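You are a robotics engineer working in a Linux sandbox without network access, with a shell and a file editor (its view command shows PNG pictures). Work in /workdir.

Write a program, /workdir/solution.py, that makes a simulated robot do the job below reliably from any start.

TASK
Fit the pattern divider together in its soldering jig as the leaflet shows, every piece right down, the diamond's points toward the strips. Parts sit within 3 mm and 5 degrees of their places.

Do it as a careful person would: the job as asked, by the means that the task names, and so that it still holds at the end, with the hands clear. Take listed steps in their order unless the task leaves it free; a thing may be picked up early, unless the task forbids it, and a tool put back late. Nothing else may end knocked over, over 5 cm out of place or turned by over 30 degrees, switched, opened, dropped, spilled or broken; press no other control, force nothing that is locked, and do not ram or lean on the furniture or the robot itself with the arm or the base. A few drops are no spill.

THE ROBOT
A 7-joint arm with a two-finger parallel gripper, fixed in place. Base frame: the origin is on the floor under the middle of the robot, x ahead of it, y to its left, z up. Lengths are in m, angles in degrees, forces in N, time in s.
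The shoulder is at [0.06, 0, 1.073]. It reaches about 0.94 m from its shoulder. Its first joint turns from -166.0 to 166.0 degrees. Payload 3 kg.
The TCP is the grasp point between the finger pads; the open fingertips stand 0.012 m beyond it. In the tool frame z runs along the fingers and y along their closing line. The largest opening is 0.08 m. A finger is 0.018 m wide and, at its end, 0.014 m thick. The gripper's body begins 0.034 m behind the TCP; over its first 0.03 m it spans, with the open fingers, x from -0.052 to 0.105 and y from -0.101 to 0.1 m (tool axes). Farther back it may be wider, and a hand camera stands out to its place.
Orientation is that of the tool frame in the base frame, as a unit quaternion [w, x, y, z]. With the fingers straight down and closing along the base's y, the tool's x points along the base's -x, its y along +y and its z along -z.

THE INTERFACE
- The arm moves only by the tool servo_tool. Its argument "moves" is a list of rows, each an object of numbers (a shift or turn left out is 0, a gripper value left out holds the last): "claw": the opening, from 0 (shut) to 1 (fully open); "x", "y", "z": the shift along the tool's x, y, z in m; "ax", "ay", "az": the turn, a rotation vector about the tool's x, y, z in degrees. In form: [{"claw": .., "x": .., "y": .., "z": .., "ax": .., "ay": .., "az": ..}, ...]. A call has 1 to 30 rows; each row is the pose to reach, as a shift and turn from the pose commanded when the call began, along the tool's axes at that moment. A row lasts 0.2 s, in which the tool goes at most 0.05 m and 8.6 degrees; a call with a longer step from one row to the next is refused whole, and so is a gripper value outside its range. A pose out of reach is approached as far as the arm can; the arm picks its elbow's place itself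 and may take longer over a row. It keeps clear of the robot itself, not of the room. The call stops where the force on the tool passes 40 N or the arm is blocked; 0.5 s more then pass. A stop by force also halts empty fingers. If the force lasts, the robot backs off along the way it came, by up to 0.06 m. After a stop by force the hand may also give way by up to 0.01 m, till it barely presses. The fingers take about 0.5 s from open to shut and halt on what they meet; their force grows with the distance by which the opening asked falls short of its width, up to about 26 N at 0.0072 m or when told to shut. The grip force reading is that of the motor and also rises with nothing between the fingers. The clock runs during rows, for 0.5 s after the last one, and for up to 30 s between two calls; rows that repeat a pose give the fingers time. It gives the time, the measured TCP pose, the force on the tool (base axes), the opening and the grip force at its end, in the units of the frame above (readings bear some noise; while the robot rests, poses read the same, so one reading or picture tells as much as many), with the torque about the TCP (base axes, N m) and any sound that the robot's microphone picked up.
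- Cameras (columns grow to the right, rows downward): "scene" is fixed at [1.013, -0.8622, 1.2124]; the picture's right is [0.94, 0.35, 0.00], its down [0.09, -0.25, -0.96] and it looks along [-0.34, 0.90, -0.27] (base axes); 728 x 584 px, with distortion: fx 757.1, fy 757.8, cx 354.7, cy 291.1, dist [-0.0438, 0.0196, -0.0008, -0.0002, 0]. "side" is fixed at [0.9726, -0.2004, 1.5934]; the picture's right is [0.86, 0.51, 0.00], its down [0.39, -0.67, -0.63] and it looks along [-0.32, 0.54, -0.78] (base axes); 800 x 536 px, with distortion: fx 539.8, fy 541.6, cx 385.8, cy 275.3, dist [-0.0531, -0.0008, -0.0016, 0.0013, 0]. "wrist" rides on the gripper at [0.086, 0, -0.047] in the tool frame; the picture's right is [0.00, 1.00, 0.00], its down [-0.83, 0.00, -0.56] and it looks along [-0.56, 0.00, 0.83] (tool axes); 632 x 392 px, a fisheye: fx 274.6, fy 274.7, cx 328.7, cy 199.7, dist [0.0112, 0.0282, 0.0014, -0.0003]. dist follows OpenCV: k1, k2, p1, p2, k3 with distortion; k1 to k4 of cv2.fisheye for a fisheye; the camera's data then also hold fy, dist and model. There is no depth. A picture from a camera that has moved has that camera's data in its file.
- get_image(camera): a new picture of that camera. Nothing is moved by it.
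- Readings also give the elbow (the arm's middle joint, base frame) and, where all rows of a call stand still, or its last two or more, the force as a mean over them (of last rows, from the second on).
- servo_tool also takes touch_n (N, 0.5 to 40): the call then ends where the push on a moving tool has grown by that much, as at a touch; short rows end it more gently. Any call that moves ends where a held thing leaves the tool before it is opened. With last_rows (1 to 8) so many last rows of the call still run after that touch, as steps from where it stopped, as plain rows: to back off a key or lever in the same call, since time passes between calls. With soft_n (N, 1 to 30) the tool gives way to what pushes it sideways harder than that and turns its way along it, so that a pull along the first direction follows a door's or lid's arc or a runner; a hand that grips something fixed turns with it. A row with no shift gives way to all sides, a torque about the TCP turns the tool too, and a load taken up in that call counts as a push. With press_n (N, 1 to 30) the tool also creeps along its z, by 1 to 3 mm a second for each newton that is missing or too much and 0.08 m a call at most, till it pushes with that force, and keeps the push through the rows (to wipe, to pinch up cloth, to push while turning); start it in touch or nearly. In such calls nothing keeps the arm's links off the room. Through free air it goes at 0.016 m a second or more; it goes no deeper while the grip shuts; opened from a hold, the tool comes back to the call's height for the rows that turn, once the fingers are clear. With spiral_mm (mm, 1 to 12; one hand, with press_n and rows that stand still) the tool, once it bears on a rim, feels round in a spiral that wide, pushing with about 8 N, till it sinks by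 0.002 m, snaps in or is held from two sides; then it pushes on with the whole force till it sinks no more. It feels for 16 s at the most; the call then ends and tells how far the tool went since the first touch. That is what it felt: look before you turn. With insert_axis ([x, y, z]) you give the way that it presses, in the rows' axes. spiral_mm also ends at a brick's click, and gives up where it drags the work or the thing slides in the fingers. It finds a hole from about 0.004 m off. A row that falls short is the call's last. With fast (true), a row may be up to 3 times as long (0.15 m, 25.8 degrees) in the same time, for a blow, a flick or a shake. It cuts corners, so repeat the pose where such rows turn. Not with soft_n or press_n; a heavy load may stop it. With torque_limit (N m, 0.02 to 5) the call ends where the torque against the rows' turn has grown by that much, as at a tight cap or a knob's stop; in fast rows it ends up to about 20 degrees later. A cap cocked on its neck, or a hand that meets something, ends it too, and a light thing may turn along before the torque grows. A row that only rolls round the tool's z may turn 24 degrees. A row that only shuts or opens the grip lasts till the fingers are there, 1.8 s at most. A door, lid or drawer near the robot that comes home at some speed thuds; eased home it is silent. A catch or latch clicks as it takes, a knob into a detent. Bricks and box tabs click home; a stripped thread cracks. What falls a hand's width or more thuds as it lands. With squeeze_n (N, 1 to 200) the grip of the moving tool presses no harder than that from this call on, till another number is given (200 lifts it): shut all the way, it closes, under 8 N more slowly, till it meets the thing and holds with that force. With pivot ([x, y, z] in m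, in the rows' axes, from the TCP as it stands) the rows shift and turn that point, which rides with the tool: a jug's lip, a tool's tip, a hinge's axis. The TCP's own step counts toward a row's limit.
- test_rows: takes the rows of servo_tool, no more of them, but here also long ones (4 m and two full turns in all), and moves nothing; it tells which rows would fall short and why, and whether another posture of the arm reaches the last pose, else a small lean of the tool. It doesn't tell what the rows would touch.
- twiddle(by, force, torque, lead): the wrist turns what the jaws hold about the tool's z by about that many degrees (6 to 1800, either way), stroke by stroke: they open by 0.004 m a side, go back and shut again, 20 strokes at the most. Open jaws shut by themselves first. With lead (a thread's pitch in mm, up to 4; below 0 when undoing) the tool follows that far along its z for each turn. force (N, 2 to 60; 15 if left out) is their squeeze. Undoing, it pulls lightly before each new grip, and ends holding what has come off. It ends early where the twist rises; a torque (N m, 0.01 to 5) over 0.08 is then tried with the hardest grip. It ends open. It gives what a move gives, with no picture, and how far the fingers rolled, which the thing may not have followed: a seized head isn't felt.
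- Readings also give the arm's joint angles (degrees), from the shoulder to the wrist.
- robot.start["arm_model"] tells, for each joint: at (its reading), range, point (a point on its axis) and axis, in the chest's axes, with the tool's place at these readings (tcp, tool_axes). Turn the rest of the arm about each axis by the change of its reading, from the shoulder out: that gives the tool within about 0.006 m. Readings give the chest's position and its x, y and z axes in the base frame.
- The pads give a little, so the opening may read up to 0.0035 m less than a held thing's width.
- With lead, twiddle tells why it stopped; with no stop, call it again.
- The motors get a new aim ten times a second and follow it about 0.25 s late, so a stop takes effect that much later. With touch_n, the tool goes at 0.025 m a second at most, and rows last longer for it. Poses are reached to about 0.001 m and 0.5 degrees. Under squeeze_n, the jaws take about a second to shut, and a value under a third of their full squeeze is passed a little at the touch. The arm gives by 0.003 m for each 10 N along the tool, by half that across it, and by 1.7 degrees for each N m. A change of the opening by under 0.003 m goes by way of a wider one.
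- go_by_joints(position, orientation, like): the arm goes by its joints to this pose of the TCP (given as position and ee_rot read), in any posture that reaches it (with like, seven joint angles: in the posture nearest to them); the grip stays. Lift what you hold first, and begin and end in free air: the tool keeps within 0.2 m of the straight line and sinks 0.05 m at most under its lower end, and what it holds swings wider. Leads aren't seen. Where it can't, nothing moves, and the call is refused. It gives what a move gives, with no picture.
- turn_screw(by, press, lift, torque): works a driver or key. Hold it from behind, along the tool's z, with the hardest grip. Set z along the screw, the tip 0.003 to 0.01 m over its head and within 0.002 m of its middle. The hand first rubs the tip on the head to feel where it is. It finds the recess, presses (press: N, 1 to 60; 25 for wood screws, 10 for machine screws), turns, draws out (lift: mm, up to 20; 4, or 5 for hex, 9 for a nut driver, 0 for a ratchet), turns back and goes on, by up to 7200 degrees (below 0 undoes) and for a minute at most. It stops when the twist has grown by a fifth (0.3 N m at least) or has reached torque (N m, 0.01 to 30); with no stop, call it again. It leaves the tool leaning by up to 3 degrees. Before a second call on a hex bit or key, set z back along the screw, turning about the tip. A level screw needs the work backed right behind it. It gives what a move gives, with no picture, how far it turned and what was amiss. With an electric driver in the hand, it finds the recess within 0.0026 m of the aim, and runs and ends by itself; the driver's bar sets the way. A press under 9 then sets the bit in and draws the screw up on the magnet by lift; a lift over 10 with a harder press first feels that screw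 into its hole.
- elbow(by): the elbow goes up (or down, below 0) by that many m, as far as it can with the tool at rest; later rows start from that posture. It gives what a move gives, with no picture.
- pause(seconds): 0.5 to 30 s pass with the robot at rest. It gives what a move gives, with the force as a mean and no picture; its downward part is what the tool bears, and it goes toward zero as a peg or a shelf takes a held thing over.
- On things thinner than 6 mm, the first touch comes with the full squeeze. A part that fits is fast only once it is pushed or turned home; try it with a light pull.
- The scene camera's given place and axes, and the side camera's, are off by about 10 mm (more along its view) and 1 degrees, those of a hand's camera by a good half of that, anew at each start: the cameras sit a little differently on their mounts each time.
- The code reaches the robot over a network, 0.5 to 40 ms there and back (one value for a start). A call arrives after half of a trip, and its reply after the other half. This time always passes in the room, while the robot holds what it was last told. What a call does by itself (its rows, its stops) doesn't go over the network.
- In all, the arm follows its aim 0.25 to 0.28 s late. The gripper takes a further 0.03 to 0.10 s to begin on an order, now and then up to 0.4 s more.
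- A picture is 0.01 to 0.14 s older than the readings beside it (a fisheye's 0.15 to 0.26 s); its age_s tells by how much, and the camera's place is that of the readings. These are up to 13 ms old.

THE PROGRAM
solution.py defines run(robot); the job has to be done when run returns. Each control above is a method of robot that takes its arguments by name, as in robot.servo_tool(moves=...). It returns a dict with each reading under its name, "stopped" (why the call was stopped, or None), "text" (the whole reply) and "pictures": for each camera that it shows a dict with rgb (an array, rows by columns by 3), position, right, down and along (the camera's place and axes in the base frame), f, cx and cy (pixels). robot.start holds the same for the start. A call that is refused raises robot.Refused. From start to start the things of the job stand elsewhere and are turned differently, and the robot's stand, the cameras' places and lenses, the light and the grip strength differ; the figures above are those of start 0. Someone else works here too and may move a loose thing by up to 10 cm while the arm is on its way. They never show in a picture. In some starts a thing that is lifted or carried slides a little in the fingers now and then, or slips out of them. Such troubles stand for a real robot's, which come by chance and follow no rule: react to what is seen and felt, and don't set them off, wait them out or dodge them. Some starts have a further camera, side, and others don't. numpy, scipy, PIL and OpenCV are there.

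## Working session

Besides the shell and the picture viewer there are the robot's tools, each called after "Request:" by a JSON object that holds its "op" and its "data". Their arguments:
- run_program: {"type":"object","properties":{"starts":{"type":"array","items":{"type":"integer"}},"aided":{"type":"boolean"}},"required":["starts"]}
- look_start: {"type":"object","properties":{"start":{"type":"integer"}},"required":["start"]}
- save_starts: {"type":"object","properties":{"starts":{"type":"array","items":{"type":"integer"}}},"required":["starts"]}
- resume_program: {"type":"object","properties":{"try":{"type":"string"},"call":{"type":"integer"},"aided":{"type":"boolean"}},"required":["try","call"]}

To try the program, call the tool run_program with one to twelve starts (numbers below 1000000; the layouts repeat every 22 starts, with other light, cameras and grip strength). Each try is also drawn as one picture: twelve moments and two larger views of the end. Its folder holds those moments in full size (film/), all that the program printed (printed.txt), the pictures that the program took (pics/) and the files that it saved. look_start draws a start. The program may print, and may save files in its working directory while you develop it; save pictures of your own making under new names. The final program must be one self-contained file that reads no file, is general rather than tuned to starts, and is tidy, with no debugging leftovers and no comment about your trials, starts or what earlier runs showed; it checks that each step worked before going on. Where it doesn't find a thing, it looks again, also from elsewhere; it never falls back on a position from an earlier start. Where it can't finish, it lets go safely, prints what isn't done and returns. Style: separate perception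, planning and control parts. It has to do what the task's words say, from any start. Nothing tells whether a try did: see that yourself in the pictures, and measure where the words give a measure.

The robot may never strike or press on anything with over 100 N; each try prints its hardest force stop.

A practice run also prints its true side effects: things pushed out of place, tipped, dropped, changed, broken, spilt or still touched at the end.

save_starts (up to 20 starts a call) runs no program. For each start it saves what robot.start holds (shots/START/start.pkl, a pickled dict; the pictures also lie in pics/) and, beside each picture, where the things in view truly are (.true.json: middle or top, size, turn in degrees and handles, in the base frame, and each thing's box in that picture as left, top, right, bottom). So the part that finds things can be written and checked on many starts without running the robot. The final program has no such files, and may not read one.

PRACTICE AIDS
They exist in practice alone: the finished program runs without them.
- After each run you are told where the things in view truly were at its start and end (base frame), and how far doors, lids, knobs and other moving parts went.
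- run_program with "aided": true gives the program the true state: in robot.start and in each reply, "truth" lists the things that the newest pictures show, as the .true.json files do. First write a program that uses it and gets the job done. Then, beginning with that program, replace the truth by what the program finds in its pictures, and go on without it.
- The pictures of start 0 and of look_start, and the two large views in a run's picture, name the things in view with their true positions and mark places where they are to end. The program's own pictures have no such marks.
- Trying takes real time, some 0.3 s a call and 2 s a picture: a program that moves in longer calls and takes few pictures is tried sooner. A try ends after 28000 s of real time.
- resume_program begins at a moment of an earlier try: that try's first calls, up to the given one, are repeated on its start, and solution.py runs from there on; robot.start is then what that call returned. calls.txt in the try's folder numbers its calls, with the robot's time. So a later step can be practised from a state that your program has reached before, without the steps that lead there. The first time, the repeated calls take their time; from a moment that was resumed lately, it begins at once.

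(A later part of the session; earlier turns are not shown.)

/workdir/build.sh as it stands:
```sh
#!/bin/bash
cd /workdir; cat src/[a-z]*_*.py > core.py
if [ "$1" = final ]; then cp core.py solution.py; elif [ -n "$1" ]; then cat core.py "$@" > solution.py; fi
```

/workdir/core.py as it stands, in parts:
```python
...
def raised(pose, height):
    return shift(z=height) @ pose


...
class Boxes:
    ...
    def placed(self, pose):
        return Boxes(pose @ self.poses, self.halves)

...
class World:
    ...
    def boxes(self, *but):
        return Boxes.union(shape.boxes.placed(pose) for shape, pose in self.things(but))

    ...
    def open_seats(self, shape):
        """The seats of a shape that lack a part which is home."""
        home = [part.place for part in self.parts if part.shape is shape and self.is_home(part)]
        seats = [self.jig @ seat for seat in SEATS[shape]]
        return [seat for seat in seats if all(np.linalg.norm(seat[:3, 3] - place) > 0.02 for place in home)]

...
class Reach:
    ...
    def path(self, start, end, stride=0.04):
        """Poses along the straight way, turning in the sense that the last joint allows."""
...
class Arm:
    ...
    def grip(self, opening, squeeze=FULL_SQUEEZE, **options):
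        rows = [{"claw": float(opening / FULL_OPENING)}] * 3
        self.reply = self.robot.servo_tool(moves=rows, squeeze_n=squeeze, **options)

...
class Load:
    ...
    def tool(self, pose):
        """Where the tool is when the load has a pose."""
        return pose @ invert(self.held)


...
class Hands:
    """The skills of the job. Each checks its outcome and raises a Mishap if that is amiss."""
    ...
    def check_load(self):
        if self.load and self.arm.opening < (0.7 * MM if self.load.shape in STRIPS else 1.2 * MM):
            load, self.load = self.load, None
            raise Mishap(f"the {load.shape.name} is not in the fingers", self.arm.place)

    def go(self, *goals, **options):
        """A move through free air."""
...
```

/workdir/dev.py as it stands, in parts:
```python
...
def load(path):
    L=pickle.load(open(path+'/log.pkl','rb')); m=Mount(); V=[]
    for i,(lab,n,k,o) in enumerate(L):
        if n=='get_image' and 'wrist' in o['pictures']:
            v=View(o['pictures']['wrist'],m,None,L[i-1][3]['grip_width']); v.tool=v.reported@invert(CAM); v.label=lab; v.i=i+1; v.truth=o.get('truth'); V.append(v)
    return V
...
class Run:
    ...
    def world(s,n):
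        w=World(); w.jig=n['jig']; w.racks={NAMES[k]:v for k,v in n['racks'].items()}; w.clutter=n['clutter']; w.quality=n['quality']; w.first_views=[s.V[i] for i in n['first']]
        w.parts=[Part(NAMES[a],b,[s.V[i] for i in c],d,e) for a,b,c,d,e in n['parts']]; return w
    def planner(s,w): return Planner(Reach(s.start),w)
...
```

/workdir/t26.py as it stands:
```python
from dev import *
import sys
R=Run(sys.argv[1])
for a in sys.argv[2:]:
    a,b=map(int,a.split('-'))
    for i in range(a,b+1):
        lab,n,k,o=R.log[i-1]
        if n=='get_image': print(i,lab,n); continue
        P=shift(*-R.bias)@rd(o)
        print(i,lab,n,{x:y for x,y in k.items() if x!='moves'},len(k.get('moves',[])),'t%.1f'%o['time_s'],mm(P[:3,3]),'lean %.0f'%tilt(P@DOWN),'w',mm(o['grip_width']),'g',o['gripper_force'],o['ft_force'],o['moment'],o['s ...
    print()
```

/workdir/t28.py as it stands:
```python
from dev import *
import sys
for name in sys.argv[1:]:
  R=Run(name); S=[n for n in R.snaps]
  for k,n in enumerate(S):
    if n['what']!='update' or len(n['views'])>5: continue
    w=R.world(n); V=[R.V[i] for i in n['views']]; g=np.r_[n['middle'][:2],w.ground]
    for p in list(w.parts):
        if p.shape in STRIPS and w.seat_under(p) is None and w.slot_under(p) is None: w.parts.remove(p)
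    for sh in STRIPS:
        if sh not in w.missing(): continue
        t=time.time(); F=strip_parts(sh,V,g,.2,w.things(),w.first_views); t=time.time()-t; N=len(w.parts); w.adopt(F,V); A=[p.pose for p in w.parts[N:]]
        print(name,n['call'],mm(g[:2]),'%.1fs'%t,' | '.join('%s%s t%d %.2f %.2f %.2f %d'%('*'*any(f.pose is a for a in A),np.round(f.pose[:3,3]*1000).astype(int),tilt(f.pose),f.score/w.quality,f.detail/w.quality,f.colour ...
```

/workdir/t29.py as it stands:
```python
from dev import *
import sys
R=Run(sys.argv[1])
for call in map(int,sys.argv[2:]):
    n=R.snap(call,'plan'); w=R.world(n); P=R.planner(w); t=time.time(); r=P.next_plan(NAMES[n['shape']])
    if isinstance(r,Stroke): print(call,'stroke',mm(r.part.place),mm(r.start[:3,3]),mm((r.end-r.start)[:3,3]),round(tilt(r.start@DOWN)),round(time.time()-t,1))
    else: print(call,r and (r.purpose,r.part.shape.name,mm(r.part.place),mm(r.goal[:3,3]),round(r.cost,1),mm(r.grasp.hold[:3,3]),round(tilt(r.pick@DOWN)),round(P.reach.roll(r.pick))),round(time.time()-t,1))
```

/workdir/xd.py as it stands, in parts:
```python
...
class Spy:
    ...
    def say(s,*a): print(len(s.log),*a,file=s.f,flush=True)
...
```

```bash
cd /workdir && cat > xi.py <<'EOF'

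# ---- injected drops (practice only) ----
SALT,CHANCE,MOST=1,{'long strip':.3,'cross strip':.3,'ring':.25,'diamond':.5,'handle':.6},6
_hover=Hands.hover; _state={}
def hover(self,goal,rim):
    arm=self.arm; spy=arm.robot
    rng=_state.setdefault('rng',np.random.default_rng(int(abs(sum(spy.start['position']))*1e4)+int(abs(self.world.jig[0,3])*1e3)+SALT))
    if spy.label=='seat' and _state.get('n',0)<MOST and _state.get('last')!=self.load.shape.name+str(len(self.world.open_seats(self.load.shape))) and rng.random()<CHANCE[self.load.shape.name]:
        _state['n']=_state.get('n',0)+1; _state['last']=self.load.shape.name+str(len(self.world.open_seats(self.load.shape)))
        way=self.planner.way(arm.pose,raised(self.load.tool(goal),rim+.02),arm.opening,self.load.shape.boxes.placed(self.load.held))
        self.go(way[0],stride=.012); k=int(rng.integers(1,len(way)+1)); way=way[1:]+way[-1:]*3
        poses=[arm.pose]
        for g in way: poses+=arm.reach.path(poses[-1],g,.04)
        rows=arm.rows(poses[1:])[:min(k+4,30)]; k=min(k,len(rows)-3)
        for i,r in enumerate(rows[k-1:]): r['claw']=float((arm.opening+.008)/.08) if i<2 else 0.
        spy.say('INJECT',self.load.shape.name,k,len(way)-3,np.round(poses[k][:3,3]*1000))
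        arm.reply=spy.servo_tool(moves=rows); arm.grip(0); self.check_load()
    return _hover(self,goal,rim)
Hands.hover=hover
EOF
./build.sh xd.py xi.py && python3 -c "import solution"
```

```text
(no output)
```

Request:
{"op": "run_program", "data": {"starts": [5,6,7,10]}}

```text
start 5: the program ran to its end; ended at 1814 s after 935 calls; force stops 0; side effects: none; picture: runs/016_start5/film.png
truly, at the start (base frame, m): soldering jig middle [0.608, 0.424, 0.765], turned -45.0 degrees; long brass strip middle [0.513, 0.682, 0.762], turned -45.0 degrees; tinned cross strip middle [0.753, 0.35, 0.762], turned 45.0 degrees; copper ring middle [0.223, 0.571, 0.758], turned -102.0 degrees; long brass strip middle [0.483, 0.653, 0.762], turned -45.0 degrees; tinned cross strip middle [0.783, 0.32, 0.762], turned 45.0 degrees; copper ring middle [0.335, 0.529, 0.762], turned -112.0 degrees; long brass strip middle [0.453, 0.623, 0.762], turned -45.0 degrees; tinned cross strip middle [0.812, 0.291, 0.762], turned 45.0 degrees; copper ring middle [0.353, 0.417, 0.758], turned 108.0 degrees; long brass strip middle [0.424, 0.593, 0.762], turned -45.0 degrees; tinned cross strip middle [0.842, 0.261, 0.762], turned 45.0 degrees; copper ring middle [0.625, 0.185, 0.762], turned 75.0 degrees; copper diamond middle [0.722, 0.193, 0.762], turned -106.0 degrees; bridge handle middle [0.811, 0.104, 0.776], turned -19.0 degrees; divider board middle [0.601, 0.417, 0.75], turned -45.0 degrees
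truly, at the end (base frame, m): soldering jig middle [0.608, 0.425, 0.765], turned -45.0 degrees; long brass strip middle [0.627, 0.442, 0.782], turned -45.0 degrees; tinned cross strip middle [0.753, 0.35, 0.762], turned 45.0 degrees; copper ring middle [0.223, 0.571, 0.758], turned -101.0 degrees; long brass strip middle [0.662, 0.478, 0.782], turned -45.0 degrees; tinned cross strip middle [0.783, 0.321, 0.762], turned 45.0 degrees; copper ring middle [0.336, 0.53, 0.762], turned -112.0 degrees; long brass strip middle [0.494, 0.396, 0.762], turned -45.0 degrees; tinned cross strip middle [0.813, 0.291, 0.762], turned 45.0 degrees; copper ring middle [0.353, 0.417, 0.758], turned 108.0 degrees; long brass strip middle [0.591, 0.407, 0.782], turned 135.0 degrees; tinned cross strip middle [0.842, 0.261, 0.762], turned 45.0 degrees; copper ring middle [0.625, 0.186, 0.762], turned 75.0 degrees; copper diamond middle [0.722, 0.193, 0.762], turned -106.0 degrees; bridge handle middle [0.81, 0.103, 0.776], turned -19.0 degrees; divider board middle [0.601, 0.418, 0.75], turned -45.0 degrees
Mishap: the long strip is not in the fingers.
Mishap: the long strip is not in the fingers.
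Mishap: the long strip is not in the fingers.
Mishap: no long strip was found that the hand can take.
Mishap: no long strip was found that the hand can take.
Mishap: no long strip was found that the hand can take.
Mishap: no long strip was found that the hand can take.
Mishap: no long strip was found that the hand can take.
Mishap: no long strip was found that the hand can take.
Mishap: no long strip was found that the hand can take.
Mishap: no long strip was found that the hand can take.
Mishap: no long strip was found that the hand can take.
Mishap: no long strip was found that the hand can take.
Mishap: no long strip was found that the hand can take.
Mishap: no long strip was found that the hand can take.
Mishap: no long strip was found that the hand can take.
Mishap: no long strip was found that the hand can take.
Stopped: too many steps went wrong.
Not fitted: 1 of 4 long strip pieces.
Not fitted: 4 of 4 cross strip pieces.
Not fitted: 4 of 4 ring pieces.
Not fitted: 1 of 1 diamond pieces.
Not fitted: 1 of 1 handle pieces.

start 6: the program ran to its end; ended at 577 s after 365 calls; force stops 0; side effects: none; picture: runs/016_start6/film.png
truly, at the start (base frame, m): soldering jig middle [0.602, 0.448, 0.765], turned 39.0 degrees; long brass strip middle [0.477, 0.718, 0.762], turned -45.0 degrees; tinned cross strip middle [0.718, 0.385, 0.762], turned 45.0 degrees; copper ring middle [0.247, 0.628, 0.762], turned 74.0 degrees; long brass strip middle [0.448, 0.688, 0.762], turned -45.0 degrees; tinned cross strip middle [0.747, 0.356, 0.762], turned 45.0 degrees; copper ring middle [0.355, 0.571, 0.762], turned 153.0 degrees; long brass strip middle [0.418, 0.658, 0.762], turned -45.0 degrees; tinned cross strip middle [0.777, 0.326, 0.762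], turned 45.0 degrees; copper ring middle [0.338, 0.431, 0.758], turned -54.0 degrees; long brass strip middle [0.388, 0.629, 0.762], turned -45.0 degrees; tinned cross strip middle [0.807, 0.296, 0.762], turned 45.0 degrees; copper ring middle [0.579, 0.193, 0.759], turned 110.0 degrees; copper diamond middle [0.695, 0.248, 0.762], turned -129.0 degrees; bridge handle middle [0.819, 0.228, 0.78], turned -45.0 degrees; divider board middle [0.566, 0.453, 0.75], turned -45.0 degrees
truly, at the end (base frame, m): soldering jig middle [0.605, 0.455, 0.765], turned 37.0 degrees; long brass strip middle [0.488, 0.725, 0.762], turned -46.0 degrees; tinned cross strip middle [0.722, 0.388, 0.762], turned 44.0 degrees; copper ring middle [0.256, 0.639, 0.762], turned 73.0 degrees; long brass strip middle [0.377, 0.617, 0.75], turned 134.0 degrees; tinned cross strip middle [0.751, 0.358, 0.762], turned 44.0 degrees; copper ring middle [0.622, 0.289, 0.762], turned 108.0 degrees; long brass strip middle [0.62, 0.435, 0.782], turned -143.0 degrees; tinned cross strip middle [0.78, 0.328, 0.762], turned 44.0 degrees; copper ring middle [0.338, 0.433, 0.757], turned -52.0 degrees; long brass strip middle [0.651, 0.396, 0.782], turned -143.0 degrees; tinned cross strip middle [0.809, 0.298, 0.762], turned 44.0 degrees; copper ring middle [0.579, 0.195, 0.758], turned 112.0 degrees; copper diamond middle [0.697, 0.252, 0.762], turned -130.0 degrees; bridge handle middle [0.82, 0.229, 0.78], turned -46.0 degrees; divider board middle [0.571, 0.458, 0.75], turned -46.0 degrees
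Mishap: the long strip is not in the fingers.
Mishap: the long strip is not in the fingers.
Mishap: the long strip did not stand up.
Mishap: the long strip is no longer where it was.
Mishap: the long strip is not in the fingers.
Mishap: the long strip did not stand up.
Mishap: no long strip was found that the hand can take.
Mishap: no long strip was found that the hand can take.
Mishap: no long strip was found that the hand can take.
Mishap: no long strip was found that the hand can take.
Mishap: no long strip was found that the hand can take.
Mishap: no long strip was found that the hand can take.
Mishap: no long strip was found that the hand can take.
Mishap: no long strip was found that the hand can take.
Mishap: no long strip was found that the hand can take.
Mishap: no long strip was found that the hand can take.
Mishap: no long strip was found that the hand can take.
Stopped: too many steps went wrong.
Not fitted: 2 of 4 long strip pieces.
Not fitted: 4 of 4 cross strip pieces.
Not fitted: 4 of 4 ring pieces.
Not fitted: 1 of 1 diamond pieces.
Not fitted: 1 of 1 handle pieces.

start 7: the program ran to its end; ended at 803 s after 545 calls; force stops 0; side effects: none; picture: runs/016_start7/film.png
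truly, at the start (base frame, m): soldering jig middle [0.573, 0.389, 0.765], turned -45.0 degrees; long brass strip middle [0.477, 0.647, 0.762], turned -45.0 degrees; tinned cross strip middle [0.718, 0.315, 0.762], turned 45.0 degrees; copper ring middle [0.199, 0.613, 0.753], turned -106.0 degrees; long brass strip middle [0.448, 0.617, 0.762], turned -45.0 degrees; tinned cross strip middle [0.747, 0.285, 0.762], turned 45.0 degrees; copper ring middle [0.235, 0.5, 0.762], turned -35.0 degrees; long brass strip middle [0.418, 0.588, 0.762], turned -45.0 degrees; tinned cross strip middle [0.777, 0.255, 0.762], turned 45.0 degrees; copper ring middle [0.29, 0.4, 0.757], turned -110.0 degrees; long brass strip middle [0.388, 0.558, 0.762], turned -45.0 degrees; tinned cross strip middle [0.807, 0.226, 0.762], turned 45.0 degrees; copper ring middle [0.544, 0.153, 0.758], turned 131.0 degrees; copper diamond middle [0.596, 0.105, 0.759], turned -9.0 degrees; bridge handle middle [0.738, 0.057, 0.776], turned -25.0 degrees
truly, at the end (base frame, m): soldering jig middle [0.578, 0.394, 0.765], turned -46.0 degrees; long brass strip middle [0.524, 0.342, 0.782], turned -46.0 degrees; tinned cross strip middle [0.595, 0.377, 0.782], turned 44.0 degrees; copper ring middle [0.199, 0.613, 0.753], turned -106.0 degrees; long brass strip middle [0.596, 0.412, 0.782], turned -46.0 degrees; tinned cross strip middle [0.378, 0.545, 0.75], turned -46.0 degrees; copper ring middle [0.244, 0.512, 0.762], turned -36.0 degrees; long brass strip middle [0.56, 0.377, 0.782], turned -46.0 degrees; tinned cross strip middle [0.526, 0.448, 0.782], turned 44.0 degrees; copper ring middle [0.292, 0.402, 0.753], turned -110.0 degrees; long brass strip middle [0.632, 0.447, 0.782],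 turned -46.0 degrees; tinned cross strip middle [0.561, 0.412, 0.782], turned 44.0 degrees; copper ring middle [0.544, 0.154, 0.758], turned 133.0 degrees; copper diamond middle [0.595, 0.106, 0.758], turned -7.0 degrees; bridge handle middle [0.738, 0.057, 0.776], turned -25.0 degrees; divider board middle [0.571, 0.387, 0.75], turned -46.0 degrees
Mishap: the cross strip is not in the fingers.
Mishap: the cross strip is not in the fingers.
Mishap: the cross strip did not stand up.
Mishap: the cross strip does not go into its seat.
Mishap: no cross strip was found that the hand can take.
Mishap: no cross strip was found that the hand can take.
Mishap: no cross strip was found that the hand can take.
Mishap: no cross strip was found that the hand can take.
Mishap: no cross strip was found that the hand can take.
Mishap: no cross strip was found that the hand can take.
Mishap: no cross strip was found that the hand can take.
Mishap: no cross strip was found that the hand can take.
Mishap: no cross strip was found that the hand can take.
Mishap: no cross strip was found that the hand can take.
Mishap: no cross strip was found that the hand can take.
Mishap: no cross strip was found that the hand can take.
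Mishap: no cross strip was found that the hand can take.
Stopped: too many steps went wrong.
Not fitted: 1 of 4 cross strip pieces.
Not fitted: 4 of 4 ring pieces.
Not fitted: 1 of 1 diamond pieces.
Not fitted: 1 of 1 handle pieces.

start 10: the program ran to its end; ended at 1248 s after 805 calls; force stops 0; side effects: none; picture: runs/016_start10/film.png
truly, at the start (base frame, m): soldering jig middle [0.537, 0.424, 0.765], turned -45.0 degrees; long brass strip middle [0.442, 0.682, 0.762], turned -45.0 degrees; tinned cross strip middle [0.682, 0.35, 0.762], turned 45.0 degrees; copper ring middle [0.146, 0.566, 0.758], turned 102.0 degrees; long brass strip middle [0.412, 0.653, 0.762], turned -45.0 degrees; tinned cross strip middle [0.712, 0.32, 0.762], turned 45.0 degrees; copper ring middle [0.262, 0.493, 0.762], turned 179.0 degrees; long brass strip middle [0.383, 0.623, 0.762], turned -45.0 degrees; tinned cross strip middle [0.742, 0.291, 0.762], turned 45.0 degrees; copper ring middle [0.336, 0.404, 0.762], turned 16.0 degrees; long brass strip middle [0.353, 0.593, 0.762], turned -45.0 degrees; tinned cross strip middle [0.771, 0.261, 0.762], turned 45.0 degrees; copper ring middle [0.517, 0.188, 0.759], turned 153.0 degrees; copper diamond middle [0.64, 0.093, 0.762], turned 8.0 degrees; bridge handle middle [0.836, 0.255, 0.776], turned -53.0 degrees; divider board middle [0.53, 0.417, 0.75], turned -45.0 degrees
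truly, at the end (base frame, m): soldering jig middle [0.538, 0.424, 0.765], turned -45.0 degrees; long brass strip middle [0.556, 0.442, 0.782], turned -45.0 degrees; tinned cross strip middle [0.485, 0.477, 0.782], turned 45.0 degrees; copper ring middle [0.468, 0.424, 0.782], turned -2.0 degrees; long brass strip middle [0.521, 0.407, 0.782], turned -45.0 degrees; tinned cross strip middle [0.52, 0.442, 0.782], turned 45.0 degrees; copper ring middle [0.538, 0.493, 0.782], turned 150.0 degrees; long brass strip middle [0.485, 0.371, 0.782], turned -45.0 degrees; tinned cross strip middle [0.556, 0.406, 0.782], turned 45.0 degrees; copper ring middle [0.609, 0.425, 0.782], turned 1.0 degrees; long brass strip middle [0.591, 0.477, 0.782], turned -45.0 degrees; tinned cross strip middle [0.591, 0.371, 0.782], turned 45.0 degrees; copper ring middle [0.538, 0.353, 0.782], turned 169.0 degrees; copper diamond middle [0.538, 0.426, 0.782], turned 90.0 degrees; bridge handle middle [0.538, 0.424, 0.817], turned -45.0 degrees; divider board middle [0.531, 0.417, 0.75], turned -45.0 degrees
Mishap: the long strip is not in the fingers.
Mishap: no long strip was found that the hand can take.
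Mishap: the long strip is not in the fingers.
Mishap: the ring is not in the fingers.
Mishap: the diamond is not in the fingers.
Mishap: the diamond is not in the fingers.
Mishap: the diamond is not in the fingers.
Mishap: the handle is not in the fingers.
The divider is fitted together.
```

```bash
cd /workdir && cat > lg.sh <<'EOF'
#!/bin/bash
# compact log: drops routine lines
grep -v -E "feel insert|confirm True|in_hand \[|take w|play|missing \[\] " runs/$1/log.txt | awk '{k=$2$3$4; if(k==p && ($3=="None"||$2=="MISHAP")) next; p=k; print}' | cut -c1-${2:-170}
EOF
chmod +x lg.sh; ./lg.sh 016_start5
```

```text
36 update [749.  189.7 757.6] missing ['long strip', 'ring'] 13.6s
36 survey q 0.70 jig [607.9 423.3 749.3] 134.9 bias [0.4 1.3 0. ] mount [-1.7 -0.9  3.1 -0.4 -0.1 -0.3] clutter 58 823.1 30s
36 next_plan seat long strip [453.  622.1 762.3] tilt 0 cost 0.8 hold [0. 0. 6.] lean 0 roll 0 j7 -77 0.4s
44 INJECT long strip 9 9 [661. 476. 820.]
46 MISHAP in seat the long strip is not in the fingers [661.7 475.9 819.9]
56 adopt long strip [655.3 496.7 777.9] tilt 91 1.17 1.13 0.52
56 next_plan stroke long strip [655.3 496.7 777.9] tilt 91 by [-11.3  11.4   0. ] lean 0 1.2s
59 feel drag 3 T [-0.  -0.2 12.4] [-1.2 -1.  -0.1] [0. 1. 1.]
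71 adopt long strip [647.3 505.8 778.3] tilt 92 1.16 1.15 0.40
71 next_plan stroke long strip [647.3 505.8 778.3] tilt 92 by [-11.2  11.4   0. ] lean 0 1.2s
74 feel drag 3 T [-1.8  0.4 12.8] [ 0.7 -0.4 -0.7] [-2.  0.  0.]
86 adopt long strip [638.9 515.6 779.2] tilt 93 1.19 1.14 0.52
86 next_plan stroke long strip [638.9 515.6 779.2] tilt 93 by [-11.2  11.5   0. ] lean 0 1.0s
89 feel drag 3 T [ 0.7 -0.4 12.6] [-0.7  0.6  0. ] [ 1. -2.  3.]
101 adopt long strip [629.1 527.2 780.1] tilt 92 1.15 1.13 0.50
101 next_plan stroke long strip [629.1 527.2 780.1] tilt 92 by [-14.9  -5.9   0. ] lean 0 1.1s
104 feel drag 3 T [-0.1 -0.3 12.8] [ 0.  -0.8  2. ] [1. 2. 1.]
116 adopt long strip [615.9 521.4 780.6] tilt 91 1.22 1.22 0.47
116 next_plan stroke long strip [615.9 521.4 780.6] tilt 91 by [-14.8  -6.    0. ] lean 0 1.4s
119 feel drag 3 T [-0.3  1.4 12.9] [0.2 0.  0.4] [-1.  0.  0.]
131 adopt long strip [602.7 514.2 780.8] tilt 91 1.18 1.15 0.60
131 next_plan stroke long strip [602.7 514.2 780.8] tilt 91 by [-11.2 -11.4   0. ] lean 0 2.3s
134 feel drag 3 T [-0.4  0.  13. ] [ 0.4 -0.2  0.2] [-2.  4. -1.]
146 adopt long strip [593.6 503.6 780.7] tilt 91 1.18 1.17 0.50
146 next_plan stroke long strip [593.6 503.6 780.7] tilt 91 by [-11.2 -11.5   0. ] lean 0 2.7s
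149 feel drag 3 T [ 0.1 -0.8 13. ] [-0.5 -0.1  0.8] [-3. -2. -1.]
161 adopt long strip [583.3 494.2 780.5] tilt 90 1.19 1.14 0.64
161 next_plan stroke long strip [583.3 494.2 780.5] tilt 90 by [-11.1 -11.5   0. ] lean 0 1.6s
164 feel drag 3 T [ 0.3 -0.  13.3] [-0.4 -0.2  0.6] [-5.  2.  1.]
176 adopt long strip [574.  483.6 780.6] tilt 90 1.16 1.15 0.62
176 next_plan stroke long strip [574.  483.6 780.6] tilt 90 by [-10.9 -11.7   0. ] lean 0 1.6s
179 feel drag 3 T [ 0.2 -0.  13. ] [-0.1  0.   0.8] [ 4. -1. -2.]
191 adopt long strip [564.1 472.5 781.1] tilt 91 1.17 1.12 0.68
191 next_plan stroke long strip [564.1 472.5 781.1] tilt 91 by [-14.5  -6.8   0. ] lean 0 2.3s
194 feel drag 3 T [ 0.6 -0.  12.6] [0.2 0.1 1. ] [-1.  1. -2.]
206 update [549.6 465.7 781.1] missing ['long strip'] 0.8s
216 adopt long strip [551.2 466.4 780.7] tilt 89 1.20 1.21 0.70
216 next_plan stroke long strip [551.2 466.4 780.7] tilt 89 by [-10.7 -11.9   0. ] lean 0 1.8s
219 feel drag 3 T [-0.  -0.3 13.4] [0.  0.2 0.6] [ 2. -1.  0.]
231 adopt long strip [541.2 455.  780.8] tilt 89 1.19 1.17 0.66
231 next_plan stroke long strip [541.2 455.  780.8] tilt 89 by [-10.6 -12.    0. ] lean 0 3.6s
234 feel drag 3 T [ 0.8  0.9 13.1] [-0.3 -0.3  0.2] [ 2. -3. -3.]
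246 adopt long strip [531.3 442.7 780.5] tilt 89 1.18 1.15 0.61
246 next_plan stroke long strip [531.3 442.7 780.5] tilt 89 by [-10.5 -12.    0. ] lean 0 2.3s
249 feel drag 3 T [-0.3 -0.1 13.2] [-0.5 -0.8  0.8] [-2.  1.  1.]
261 adopt long strip [522.7 431.6 780.6] tilt 89 1.20 1.15 0.63
261 next_plan stroke long strip [522.7 431.6 780.6] tilt 89 by [-10.4 -12.2   0. ] lean 0 3.1s
264 feel drag 3 T [-0.7  1.6 13.1] [0.  0.6 0.8] [ 0. -2. -1.]
276 update [512.4 419.4 780.6] missing ['long strip'] 0.4s
286 adopt long strip [513.7 417.9 780.1] tilt 88 1.19 1.15 0.75
286 next_plan stroke long strip [513.7 417.9 780.1] tilt 88 by [-10.2 -12.3   0. ] lean 0 1.5s
289 feel drag 3 T [-0.6  1.6 13.5] [ 0.8 -0.8  0.6] [-1.  0. -1.]
301 update [503.6 405.6 780.1] missing ['long strip'] 0.7s
311 adopt long strip [505.1 405.  779.9] tilt 90 1.19 1.19 0.75
311 next_plan stroke long strip [505.1 405.  779.9] tilt 90 by [-14.1  -7.6   0. ] lean 0 1.6s
314 feel drag 3 T [-0.7  0.4 13.1] [-0.5 -0.6  0.2] [1. 2. 1.]
326 adopt long strip [489.2 390.5 760.6] tilt 33 1.16 1.11 0.79
326 next_plan stroke long strip [489.2 390.5 760.6] tilt 33 by [-22.6 -22.6   0. ] lean 0 0.8s
330 feel drag 3 T [ 0.2 -0.8 13.3] [-0.3  0.2  1. ] [-3.  3. -4.]
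342 update [466.6 367.9 760.6] missing ['long strip'] 0.6s
352 adopt long strip [488.7 390.6 759.2] tilt 32 1.09 0.89 0.58
352 next_plan stroke long strip [488.7 390.6 759.2] tilt 32 by [-28.3 -28.3   0. ] lean 0 0.8s
356 feel drag 3 T [-0.9 -0.7 13. ] [-0.4 -0.1  0.6] [-1.  1.  2.]
368 update [460.4 362.3 759.2] missing ['long strip'] 0.9s
378 adopt long strip [489.3 390.9 760.4] tilt 33 1.13 0.90 0.52
378 next_plan stroke long strip [489.3 390.9 760.4] tilt 33 by [-22.6 -22.6   0. ] lean 0 0.7s
382 feel drag 3 T [-0.8 -1.2 12.2] [-0.1 -0.4  0.3] [ 0.  0. -3.]
394 adopt long strip [491.1 392.5 761.6] tilt 22 1.17 1.21 0.75
394 next_plan stroke long strip [491.1 392.5 761.6] tilt 22 by [-28.3 -28.3   0. ] lean 0 7.8s
398 feel drag 3 T [-0.5 -0.8 11.2] [-0.6 -0.4  0.5] [ 2. -1. -3.]
410 update [462.8 364.3 761.6] missing ['long strip'] 0.6s
420 update [607.9 423.3 749.3] missing ['long strip'] 1.2s
429 update [760.7 225.4 749.3] missing ['long strip'] 1.1s
438 update [455.1 621.1 749.3] missing ['long strip'] 0.9s
448 update [864.6  90.9 749.3] missing ['long strip'] 1.0s
458 update [351.1 755.7 749.3] missing ['long strip'] 1.2s
468 adopt long strip [492.4 393.6 762.2] tilt 13 1.14 1.12 0.75
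468 next_plan seat long strip [423.3 592.5 762.3] tilt 1 cost 0.8 hold [0. 0. 6.] lean 0 roll 0 j7 -76 13.1s
478 MISHAP in seat the long strip is not in the fingers [576.7 517.2 820.1]
487 adopt long strip [462.4 560.6 766.1] tilt 95 1.12 1.17 0.79
487 next_plan seat long strip [482.6 651.9 762.3] tilt 0 cost 0.8 hold [0. 0. 6.] lean 0 roll 0 j7 -78 13.8s
504 next_plan seat long strip [512.4 681.6 762.3] tilt 0 cost 7.8 hold [ 0.   0.  14.1] lean 8 roll 8 j7 -79 15.1s
522 next_plan erect long strip [462.4 560.6 766.1] tilt 95 cost 22.6 hold [ 0. 11.  0.] lean 90 roll 0 j7 102 15.0s
536 feel set_down 3 T [ 0.  -0.1  8.7] [ 0.7  0.2 -0.4] [-2. -5. -1.]
540 feel erect 3 T [0.8 0.9 3.2] [-0.1  0.  -0.1] [ 3. -2. -1.]
547 INJECT long strip 9 9 [589. 406. 827.]
549 MISHAP in seat the long strip is not in the fingers [589.2 406.5 827.2]
559 adopt long strip [575.5 419.9 788.8] tilt 4 1.15 1.05 0.50
559 next_plan seat long strip [575.5 419.9 788.8] tilt 4 cost 0.9 hold [0. 0. 6.] lean 0 roll 0 j7 -97 5.1s
576 next_plan stroke long strip [491.6 393.2 759.9] tilt 21 by [-44.4 -18.3   0. ] lean 0 10.6s
580 feel drag 3 T [ 0.3  0.6 13.1] [-0.2 -0.1 -1.1] [ 3.  0. -1.]
592 update [447.2 374.9 759.9] missing ['long strip'] 1.9s
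602 update [607.9 423.3 749.3] missing ['long strip'] 1.1s
612 update [760.7 225.4 749.3] missing ['long strip'] 1.8s
621 update [455.1 621.1 749.3] missing ['long strip'] 1.1s
631 update [864.6  90.9 749.3] missing ['long strip'] 0.9s
641 update [351.1 755.7 749.3] missing ['long strip'] 1.0s
651 update [481.2 325.4 749.3] missing ['long strip'] 0.6s
661 update [634.1 127.6 749.3] missing ['long strip'] 1.3s
670 update [328.4 523.3 749.3] missing ['long strip'] 1.1s
680 update [738.   -7.  749.3] missing ['long strip'] 1.3s
690 update [224.5 657.8 749.3] missing ['long strip'] 1.2s
690 next_plan None long strip
700 adopt long strip [509.4 374.4 752.1] tilt 174 0.91 0.90 0.31
700 next_plan stroke long strip [509.4 374.4 752.1] tilt 174 by [-34.  -33.9   0. ] lean 0 1.1s
704 feel drag 3 T [-0.7 -0.7  8.4] [ 0.  -0.2 -0.1] [-3. -2. -1.]
716 update [475.5 340.4 752.1] missing ['long strip'] 2.0s
725 update [607.9 423.3 749.3] missing ['long strip'] 1.2s
735 update [760.7 225.4 749.3] missing ['long strip'] 1.5s
744 update [455.1 621.1 749.3] missing ['long strip'] 1.4s
754 update [864.6  90.9 749.3] missing ['long strip'] 0.9s
764 update [351.1 755.7 749.3] missing ['long strip'] 0.9s
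773 update [481.2 325.4 749.3] missing ['long strip'] 0.5s
783 update [634.1 127.6 749.3] missing ['long strip'] 1.2s
792 update [328.4 523.3 749.3] missing ['long strip'] 1.0s
802 update [738.   -7.  749.3] missing ['long strip'] 1.4s
812 update [224.5 657.8 749.3] missing ['long strip'] 1.4s
812 next_plan None long strip
821 update [607.9 423.3 749.3] missing ['long strip'] 1.4s
830 move_jig [608.4 424.2 749.3] 134.81486687547684
830 adopt long strip [493.4 395.1 762.2] tilt 7 1.12 1.01 0.71
830 next_plan None long strip
```

```bash
cd /workdir && ./lg.sh 016_start6; echo; ./lg.sh 016_start7 | grep -v "plan seat.*tilt [0-9] "; echo; ./lg.sh 016_start10 | grep -v "plan seat.*tilt [0-9] "
```

```text
36 update [751.3 220.6 774.9] missing ['long strip', 'ring'] 12.4s
36 survey q 0.64 jig [600.9 448.7 748.6] 38.9 bias [ 0.9 -0.8  0. ] mount [ 3.8 -0.7  0.9  0.2 -0.3 -0. ] clutter 34 828.6 28s
36 next_plan seat long strip [387.3 629.7 761.7] tilt 0 cost 0.5 hold [0. 0. 6.] lean 0 roll 0 j7 -72 0.4s
44 INJECT long strip 5 13 [487. 538. 821.]
46 MISHAP in seat the long strip is not in the fingers [566.9 464.7 822.3]
55 adopt long strip [479.2 563.1 774.2] tilt 86 1.28 1.21 0.77
55 next_plan park ring [354.  572.3 762.4] tilt 0 cost 0.1 hold [ 0.  0. 15.] lean 0 roll 0 j7 -27 1.4s
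67 feel set_down 3 T [-0.7 -0.3  8.3] [ 0.6 -0.5  0.4] [1. 0. 0.]
78 adopt ring [618.7 285.1 761.8] tilt 0 1.05 1.07 0.56
78 next_plan erect long strip [479.2 563.1 774.2] tilt 86 cost 21.1 hold [0. 7. 0.] lean 90 roll 0 j7 -53 0.4s
90 feel set_down 3 T [0.6 0.2 8.9] [0.7 0.8 0.4] [1. 1. 0.]
94 feel erect 3 T [0.1 0.4 3.6] [-0.3  0.5  1.6] [ 3.  0. -1.]
104 jig_in_place False
113 move_jig [599.3 451.2 748.6] 38.168494464130696
122 next_plan seat long strip [417.  659.3 761.7] tilt 1 cost 0.6 hold [0. 0. 6.] lean 0 roll 0 j7 -73 1.0s
139 next_plan seat long strip [446.8 689.  761.7] tilt 0 cost 1.5 hold [0.  0.  7.1] lean 8 roll 0 j7 -76 0.7s
148 INJECT long strip 6 13 [510. 588. 820.]
150 MISHAP in seat the long strip is not in the fingers [551.2 522.  823.5]
159 adopt long strip [490.4 597.1 764.8] tilt 92 1.23 1.13 0.81
159 next_plan erect long strip [490.4 597.1 764.8] tilt 92 cost 21.3 hold [ 0. -7.  0.] lean 90 roll 0 j7 -39 0.1s
171 feel set_down 3 T [ 0.5 -0.   9. ] [-0.1 -0.1  0.3] [ 6.  8. -2.]
175 feel erect 3 T [-0.   0.2  4. ] [-0.9  0.5  0.1] [ 0.  5. -1.]
180 MISHAP in erect the long strip did not stand up [376.3 618.4 748.6]
189 confirm False ring [247.2 629.2 762.3] 0.29 0.33 0.27 942 
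189 adopt ring [254.7 639.9 761.6] tilt 0 1.01 1.01 0.56
189 adopt long strip [376.2 617.2 748.5] tilt 88 1.11 1.05 0.69
189 next_plan seat long strip [476.6 718.6 761.6] tilt 1 cost 10.1 hold [ 0.   0.  15.6] lean 24 roll 8 j7 -78 0.5s
192 confirm False long strip [476.6 718.6 761.6] 0.25 0.22 0.03 787 
192 MISHAP in approach the long strip is no longer where it was [476.6 718.6 761.6]
201 adopt long strip [486.9 726.6 760.8] tilt 6 1.07 1.00 0.77
201 next_plan erect long strip [376.2 617.2 748.5] tilt 88 cost 23.4 hold [ 0. 11.  0.] lean 90 roll 0 j7 -71 1.3s
207 feel take 3 T [-0.1  0.8  4. ] [0.1 0.3 0. ] [-2.  3. -1.]
210 MISHAP in set_down the long strip is not in the fingers [376.4 616.9 775.1]
221 update [376.4 616.9 775.1] missing ['long strip'] 0.8s
230 adopt long strip [376.4 617.4 748.7] tilt 89 1.09 1.06 0.68
230 next_plan erect long strip [376.4 617.4 748.7] tilt 89 cost 21.5 hold [ 0. 11.  0.] lean 90 roll 0 j7 -71 0.9s
236 feel take 3 T [ 0.1 -0.3  3. ] [ 1.1 -0.6 -0.3] [0. 2. 1.]
242 feel set_down 3 - [-0.3  0.4 -0.4] [ 0.5  0.1 -0.9] [-1.  0.  1.]
246 feel erect 3 T [1.  0.3 4. ] [ 0.2 -0.3 -0.1] [-2.  1. -1.]
251 MISHAP in erect the long strip did not stand up [376.3 618.4 748.6]
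260 update [376.3 618.4 748.6] missing ['long strip'] 0.7s
269 adopt long strip [375.8 617.7 748.4] tilt 87 1.10 1.05 0.68
269 next_plan None long strip

36 update [711.2 153.4 766.2] missing ['long strip', 'ring'] 12.3s
36 survey q 0.74 jig [571.8 388.8 748.9] 134.9 bias [ 1.  -0.1  0. ] mount [  5.7   2.9 -16.5   0.5   0.3   0.2] clutter 20 804.8 32s
123 INJECT cross strip 11 11 [518. 441. 841.]
125 MISHAP in seat the cross strip is not in the fingers [519.  440.  842.1]
134 update [519.  440.  842.1] missing ['cross strip'] 2.7s
143 update [776.  255.1 761.9] missing ['cross strip'] 1.8s
152 adopt cross strip [528.6 432.3 794.6] tilt 0 1.20 1.15 0.99
177 INJECT cross strip 5 8 [627. 362. 834.]
179 MISHAP in seat the cross strip is not in the fingers [553.9 405.2 832.9]
188 adopt cross strip [641.1 355.2 796.4] tilt 91 1.18 1.18 0.99
188 next_plan erect cross strip [641.1 355.2 796.4] tilt 91 cost 24.2 hold [  0.  -12.6   0. ] lean 90 roll 0 j7 -13 0.2s
200 feel set_down 3 T [ 1.  -0.7  8.9] [ 0.1 -0.4 -0.5] [0. 1. 0.]
204 feel erect 3 T [-0.2 -0.4  3.5] [0.1 0.5 0. ] [-2.  2. -4.]
209 MISHAP in erect the cross strip did not stand up [376.  546.9 748.9]
218 adopt cross strip [376.7 544.9 750.4] tilt 95 1.03 1.00 1.00
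248 feel feel_underside 3 - [-0.6  0.1  1. ] [-0.8  0.6 -0.7] [-2. -1.  0.]
297 feel feel_underside 3 - [-0.2  0.8 -0.2] [-0.1 -0.2 -1. ] [0. 2. 2.]
340 MISHAP in seat the cross strip does not go into its seat [554.1 406.5 781.9]
358 move_jig [576.6 394.  748.9] 134.178608494526
407 feel feel_underside 3 T [-0.  1.  8.] [0.1 0.3 0.6] [ 6. -4.  1.]
430 next_plan None cross strip

36 update [695.2 199.5 760.7] missing ['long strip', 'ring', 'handle'] 12.7s
36 update [338.4 604.8 760.7] missing ['handle'] 6.5s
46 update [538.4 423.7 749.1] missing ['handle'] 1.2s
56 survey q 0.74 jig [538.4 423.7 749.1] 135.0 bias [-0.9  0.3  0. ] mount [-2.7  5.4 -8.8 -0.2 -0.5 -0.2] clutter 100 822.0 36s
64 INJECT long strip 5 9 [499. 541. 820.]
66 MISHAP in seat the long strip is not in the fingers [593.8 476.9 819.5]
75 update [593.8 476.9 819.5] missing ['long strip'] 1.2s
84 update [383.4 622.4 762.1] missing ['long strip'] 1.2s
93 update [538.4 423.7 749.1] missing ['long strip'] 1.0s
103 update [704.2 236.6 749.1] missing ['long strip'] 1.0s
112 adopt long strip [485.6 565.  775.1] tilt 93 1.11 1.12 0.86
112 next_plan stroke long strip [485.6 565.  775.1] tilt 93 by [-13.5   8.6   0. ] lean 0 1.5s
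115 feel drag 3 T [ 0.2  0.2 15. ] [ 0.9 -0.1  1.4] [ 1. -1.  1.]
127 update [472.1 573.7 775.1] missing ['long strip'] 2.5s
137 adopt long strip [471.7 574.4 771.2] tilt 93 1.07 1.10 0.82
137 next_plan stroke long strip [471.7 574.4 771.2] tilt 93 by [-13.5   8.6   0. ] lean 0 1.6s
140 feel drag 3 T [-0.2 -1.5 15.9] [-0.4 -0.1  1.5] [ 0. -3.  0.]
152 adopt long strip [458.3 584.4 768.8] tilt 93 1.13 1.10 0.82
152 next_plan stroke long strip [458.3 584.4 768.8] tilt 93 by [13.4 -8.7  0. ] lean 0 1.4s
155 feel drag 3 T [-0.3 -0.9 15.1] [-0.7 -0.2  0.3] [ 2. -4. -4.]
167 update [471.7 575.7 768.8] missing ['long strip'] 0.8s
177 adopt long strip [468.1 578.3 770.1] tilt 93 1.07 1.12 0.82
177 next_plan stroke long strip [468.1 578.3 770.1] tilt 93 by [-31.2  -7.    0. ] lean 0 1.4s
180 feel drag 3 T [-0.7 -0.5 15.5] [-1.  1.  1.] [ 0. -3. -1.]
192 update [436.9 571.3 770.1] missing ['long strip'] 1.4s
202 adopt long strip [437.9 573.9 767.4] tilt 92 1.06 1.05 0.83
202 next_plan stroke long strip [437.9 573.9 767.4] tilt 92 by [-13.5   8.6   0. ] lean 0 1.7s
205 feel drag 3 T [ 0.2  0.7 15.5] [-0.2  0.6  0.2] [-2. -3. -3.]
217 adopt long strip [425.  582.3 766.5] tilt 92 1.10 1.02 0.84
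217 next_plan stroke long strip [425.  582.3 766.5] tilt 92 by [31.3  6.6  0. ] lean 0 2.4s
220 feel drag 3 T [ 1.7 -0.4 15.1] [-0.5  0.2  0.8] [-3.  1. -1.]
232 update [456.3 588.9 766.5] missing ['long strip'] 1.3s
242 adopt long strip [451.5 590.5 767.3] tilt 92 1.07 1.11 0.86
242 next_plan stroke long strip [451.5 590.5 767.3] tilt 92 by [-19.8 -13.5   0. ] lean 0 1.5s
244 feel drag 3 T [ 1.7  0.9 -0.4] [ 0.2 -0.9  0.3] [1. 2. 1.]
256 adopt long strip [431.  578.2 766.7] tilt 93 1.13 1.07 0.82
256 next_plan stroke long strip [431.  578.2 766.7] tilt 93 by [-13.3   8.9   0. ] lean 0 1.5s
259 feel drag 3 T [ 1.  -0.3 15.3] [-0.8 -0.4  0.9] [-3. -2. -4.]
271 update [417.7 587.1 766.7] missing ['long strip'] 0.9s
280 update [538.4 423.7 749.1] missing ['long strip'] 0.9s
290 update [704.2 236.6 749.1] missing ['long strip'] 1.3s
299 update [372.7 610.9 749.1] missing ['long strip'] 0.8s
309 update [816.9 109.3 749.1] missing ['long strip'] 0.8s
319 update [259.9 738.1 749.1] missing ['long strip'] 1.0s
328 update [418.6 317.6 749.1] missing ['long strip'] 1.0s
338 update [584.4 130.5 749.1] missing ['long strip'] 1.5s
347 update [252.9 504.8 749.1] missing ['long strip'] 0.7s
357 update [697.1   3.2 749.1] missing ['long strip'] 1.3s
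367 update [140.2 632.  749.1] missing ['long strip'] 1.5s
418 next_plan None long strip
428 update [538.4 423.7 749.1] missing ['long strip'] 0.9s
437 adopt long strip [414.5 581.3 761.7] tilt 94 1.12 1.06 0.76
437 next_plan erect long strip [414.5 581.3 761.7] tilt 94 cost 27.0 hold [-10.    8.6  -1.5] lean 100 roll 0 j7 -89 0.3s
443 feel take 3 T [-0.6  0.4  0.7] [ 1.  -0.7  0.9] [ 5. -1. -1.]
449 feel set_down 3 T [ 0.4 -0.2  9.4] [ 0.2 -0.7  0.5] [-1.  0.  4.]
453 feel erect 3 T [0.7 0.5 3.6] [ 0.4 -1.6  0.1] [-1.  1.  1.]
460 INJECT long strip 5 9 [422. 464. 829.]
462 MISHAP in seat the long strip is not in the fingers [486.5 374.1 828.7]
472 adopt long strip [396.6 498.9 782.6] tilt 13 1.13 1.11 0.69
472 next_plan seat long strip [396.6 498.9 782.6] tilt 13 cost 0.9 hold [0. 0. 6.] lean 0 roll 0 j7 -75 0.1s
603 INJECT ring 7 10 [429. 493. 843.]
605 MISHAP in seat the ring is not in the fingers [537.9 497.  841.7]
614 adopt ring [403.  495.3 761.9] tilt 0 1.03 1.03 0.42
632 next_plan seat ring [518.2 186.9 759.1] tilt 17 cost 0.4 hold [ 0.  0. 15.] lean 0 roll 0 j7 -24 0.0s
650 next_plan seat ring [146.6 565.2 757.9] tilt 13 cost 0.6 hold [ 0.  0. 15.] lean 0 roll 0 j7 -94 0.0s
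686 MISHAP in seat the diamond is not in the fingers [595.7 237.9 820. ]
695 adopt diamond [633.4 119.4 762.7] tilt 1 1.14 1.11 0.61
702 MISHAP in take the diamond is not in the fingers [632.9 119.4 777.3]
712 adopt diamond [706.7 166.  761.5] tilt 0 1.03 1.05 0.65
720 INJECT diamond 2 11 [676. 213. 797.]
722 MISHAP in seat the diamond is not in the fingers [616.5 305.8 842.9]
731 adopt diamond [694.4 181.4 762.6] tilt 0 1.14 1.13 0.59
766 INJECT handle 5 12 [713. 326. 838.]
768 MISHAP in seat the handle is not in the fingers [636.6 368.3 873.3]
777 adopt handle [793.8 284.  784.8] tilt 4 0.91 0.88 0.76
```

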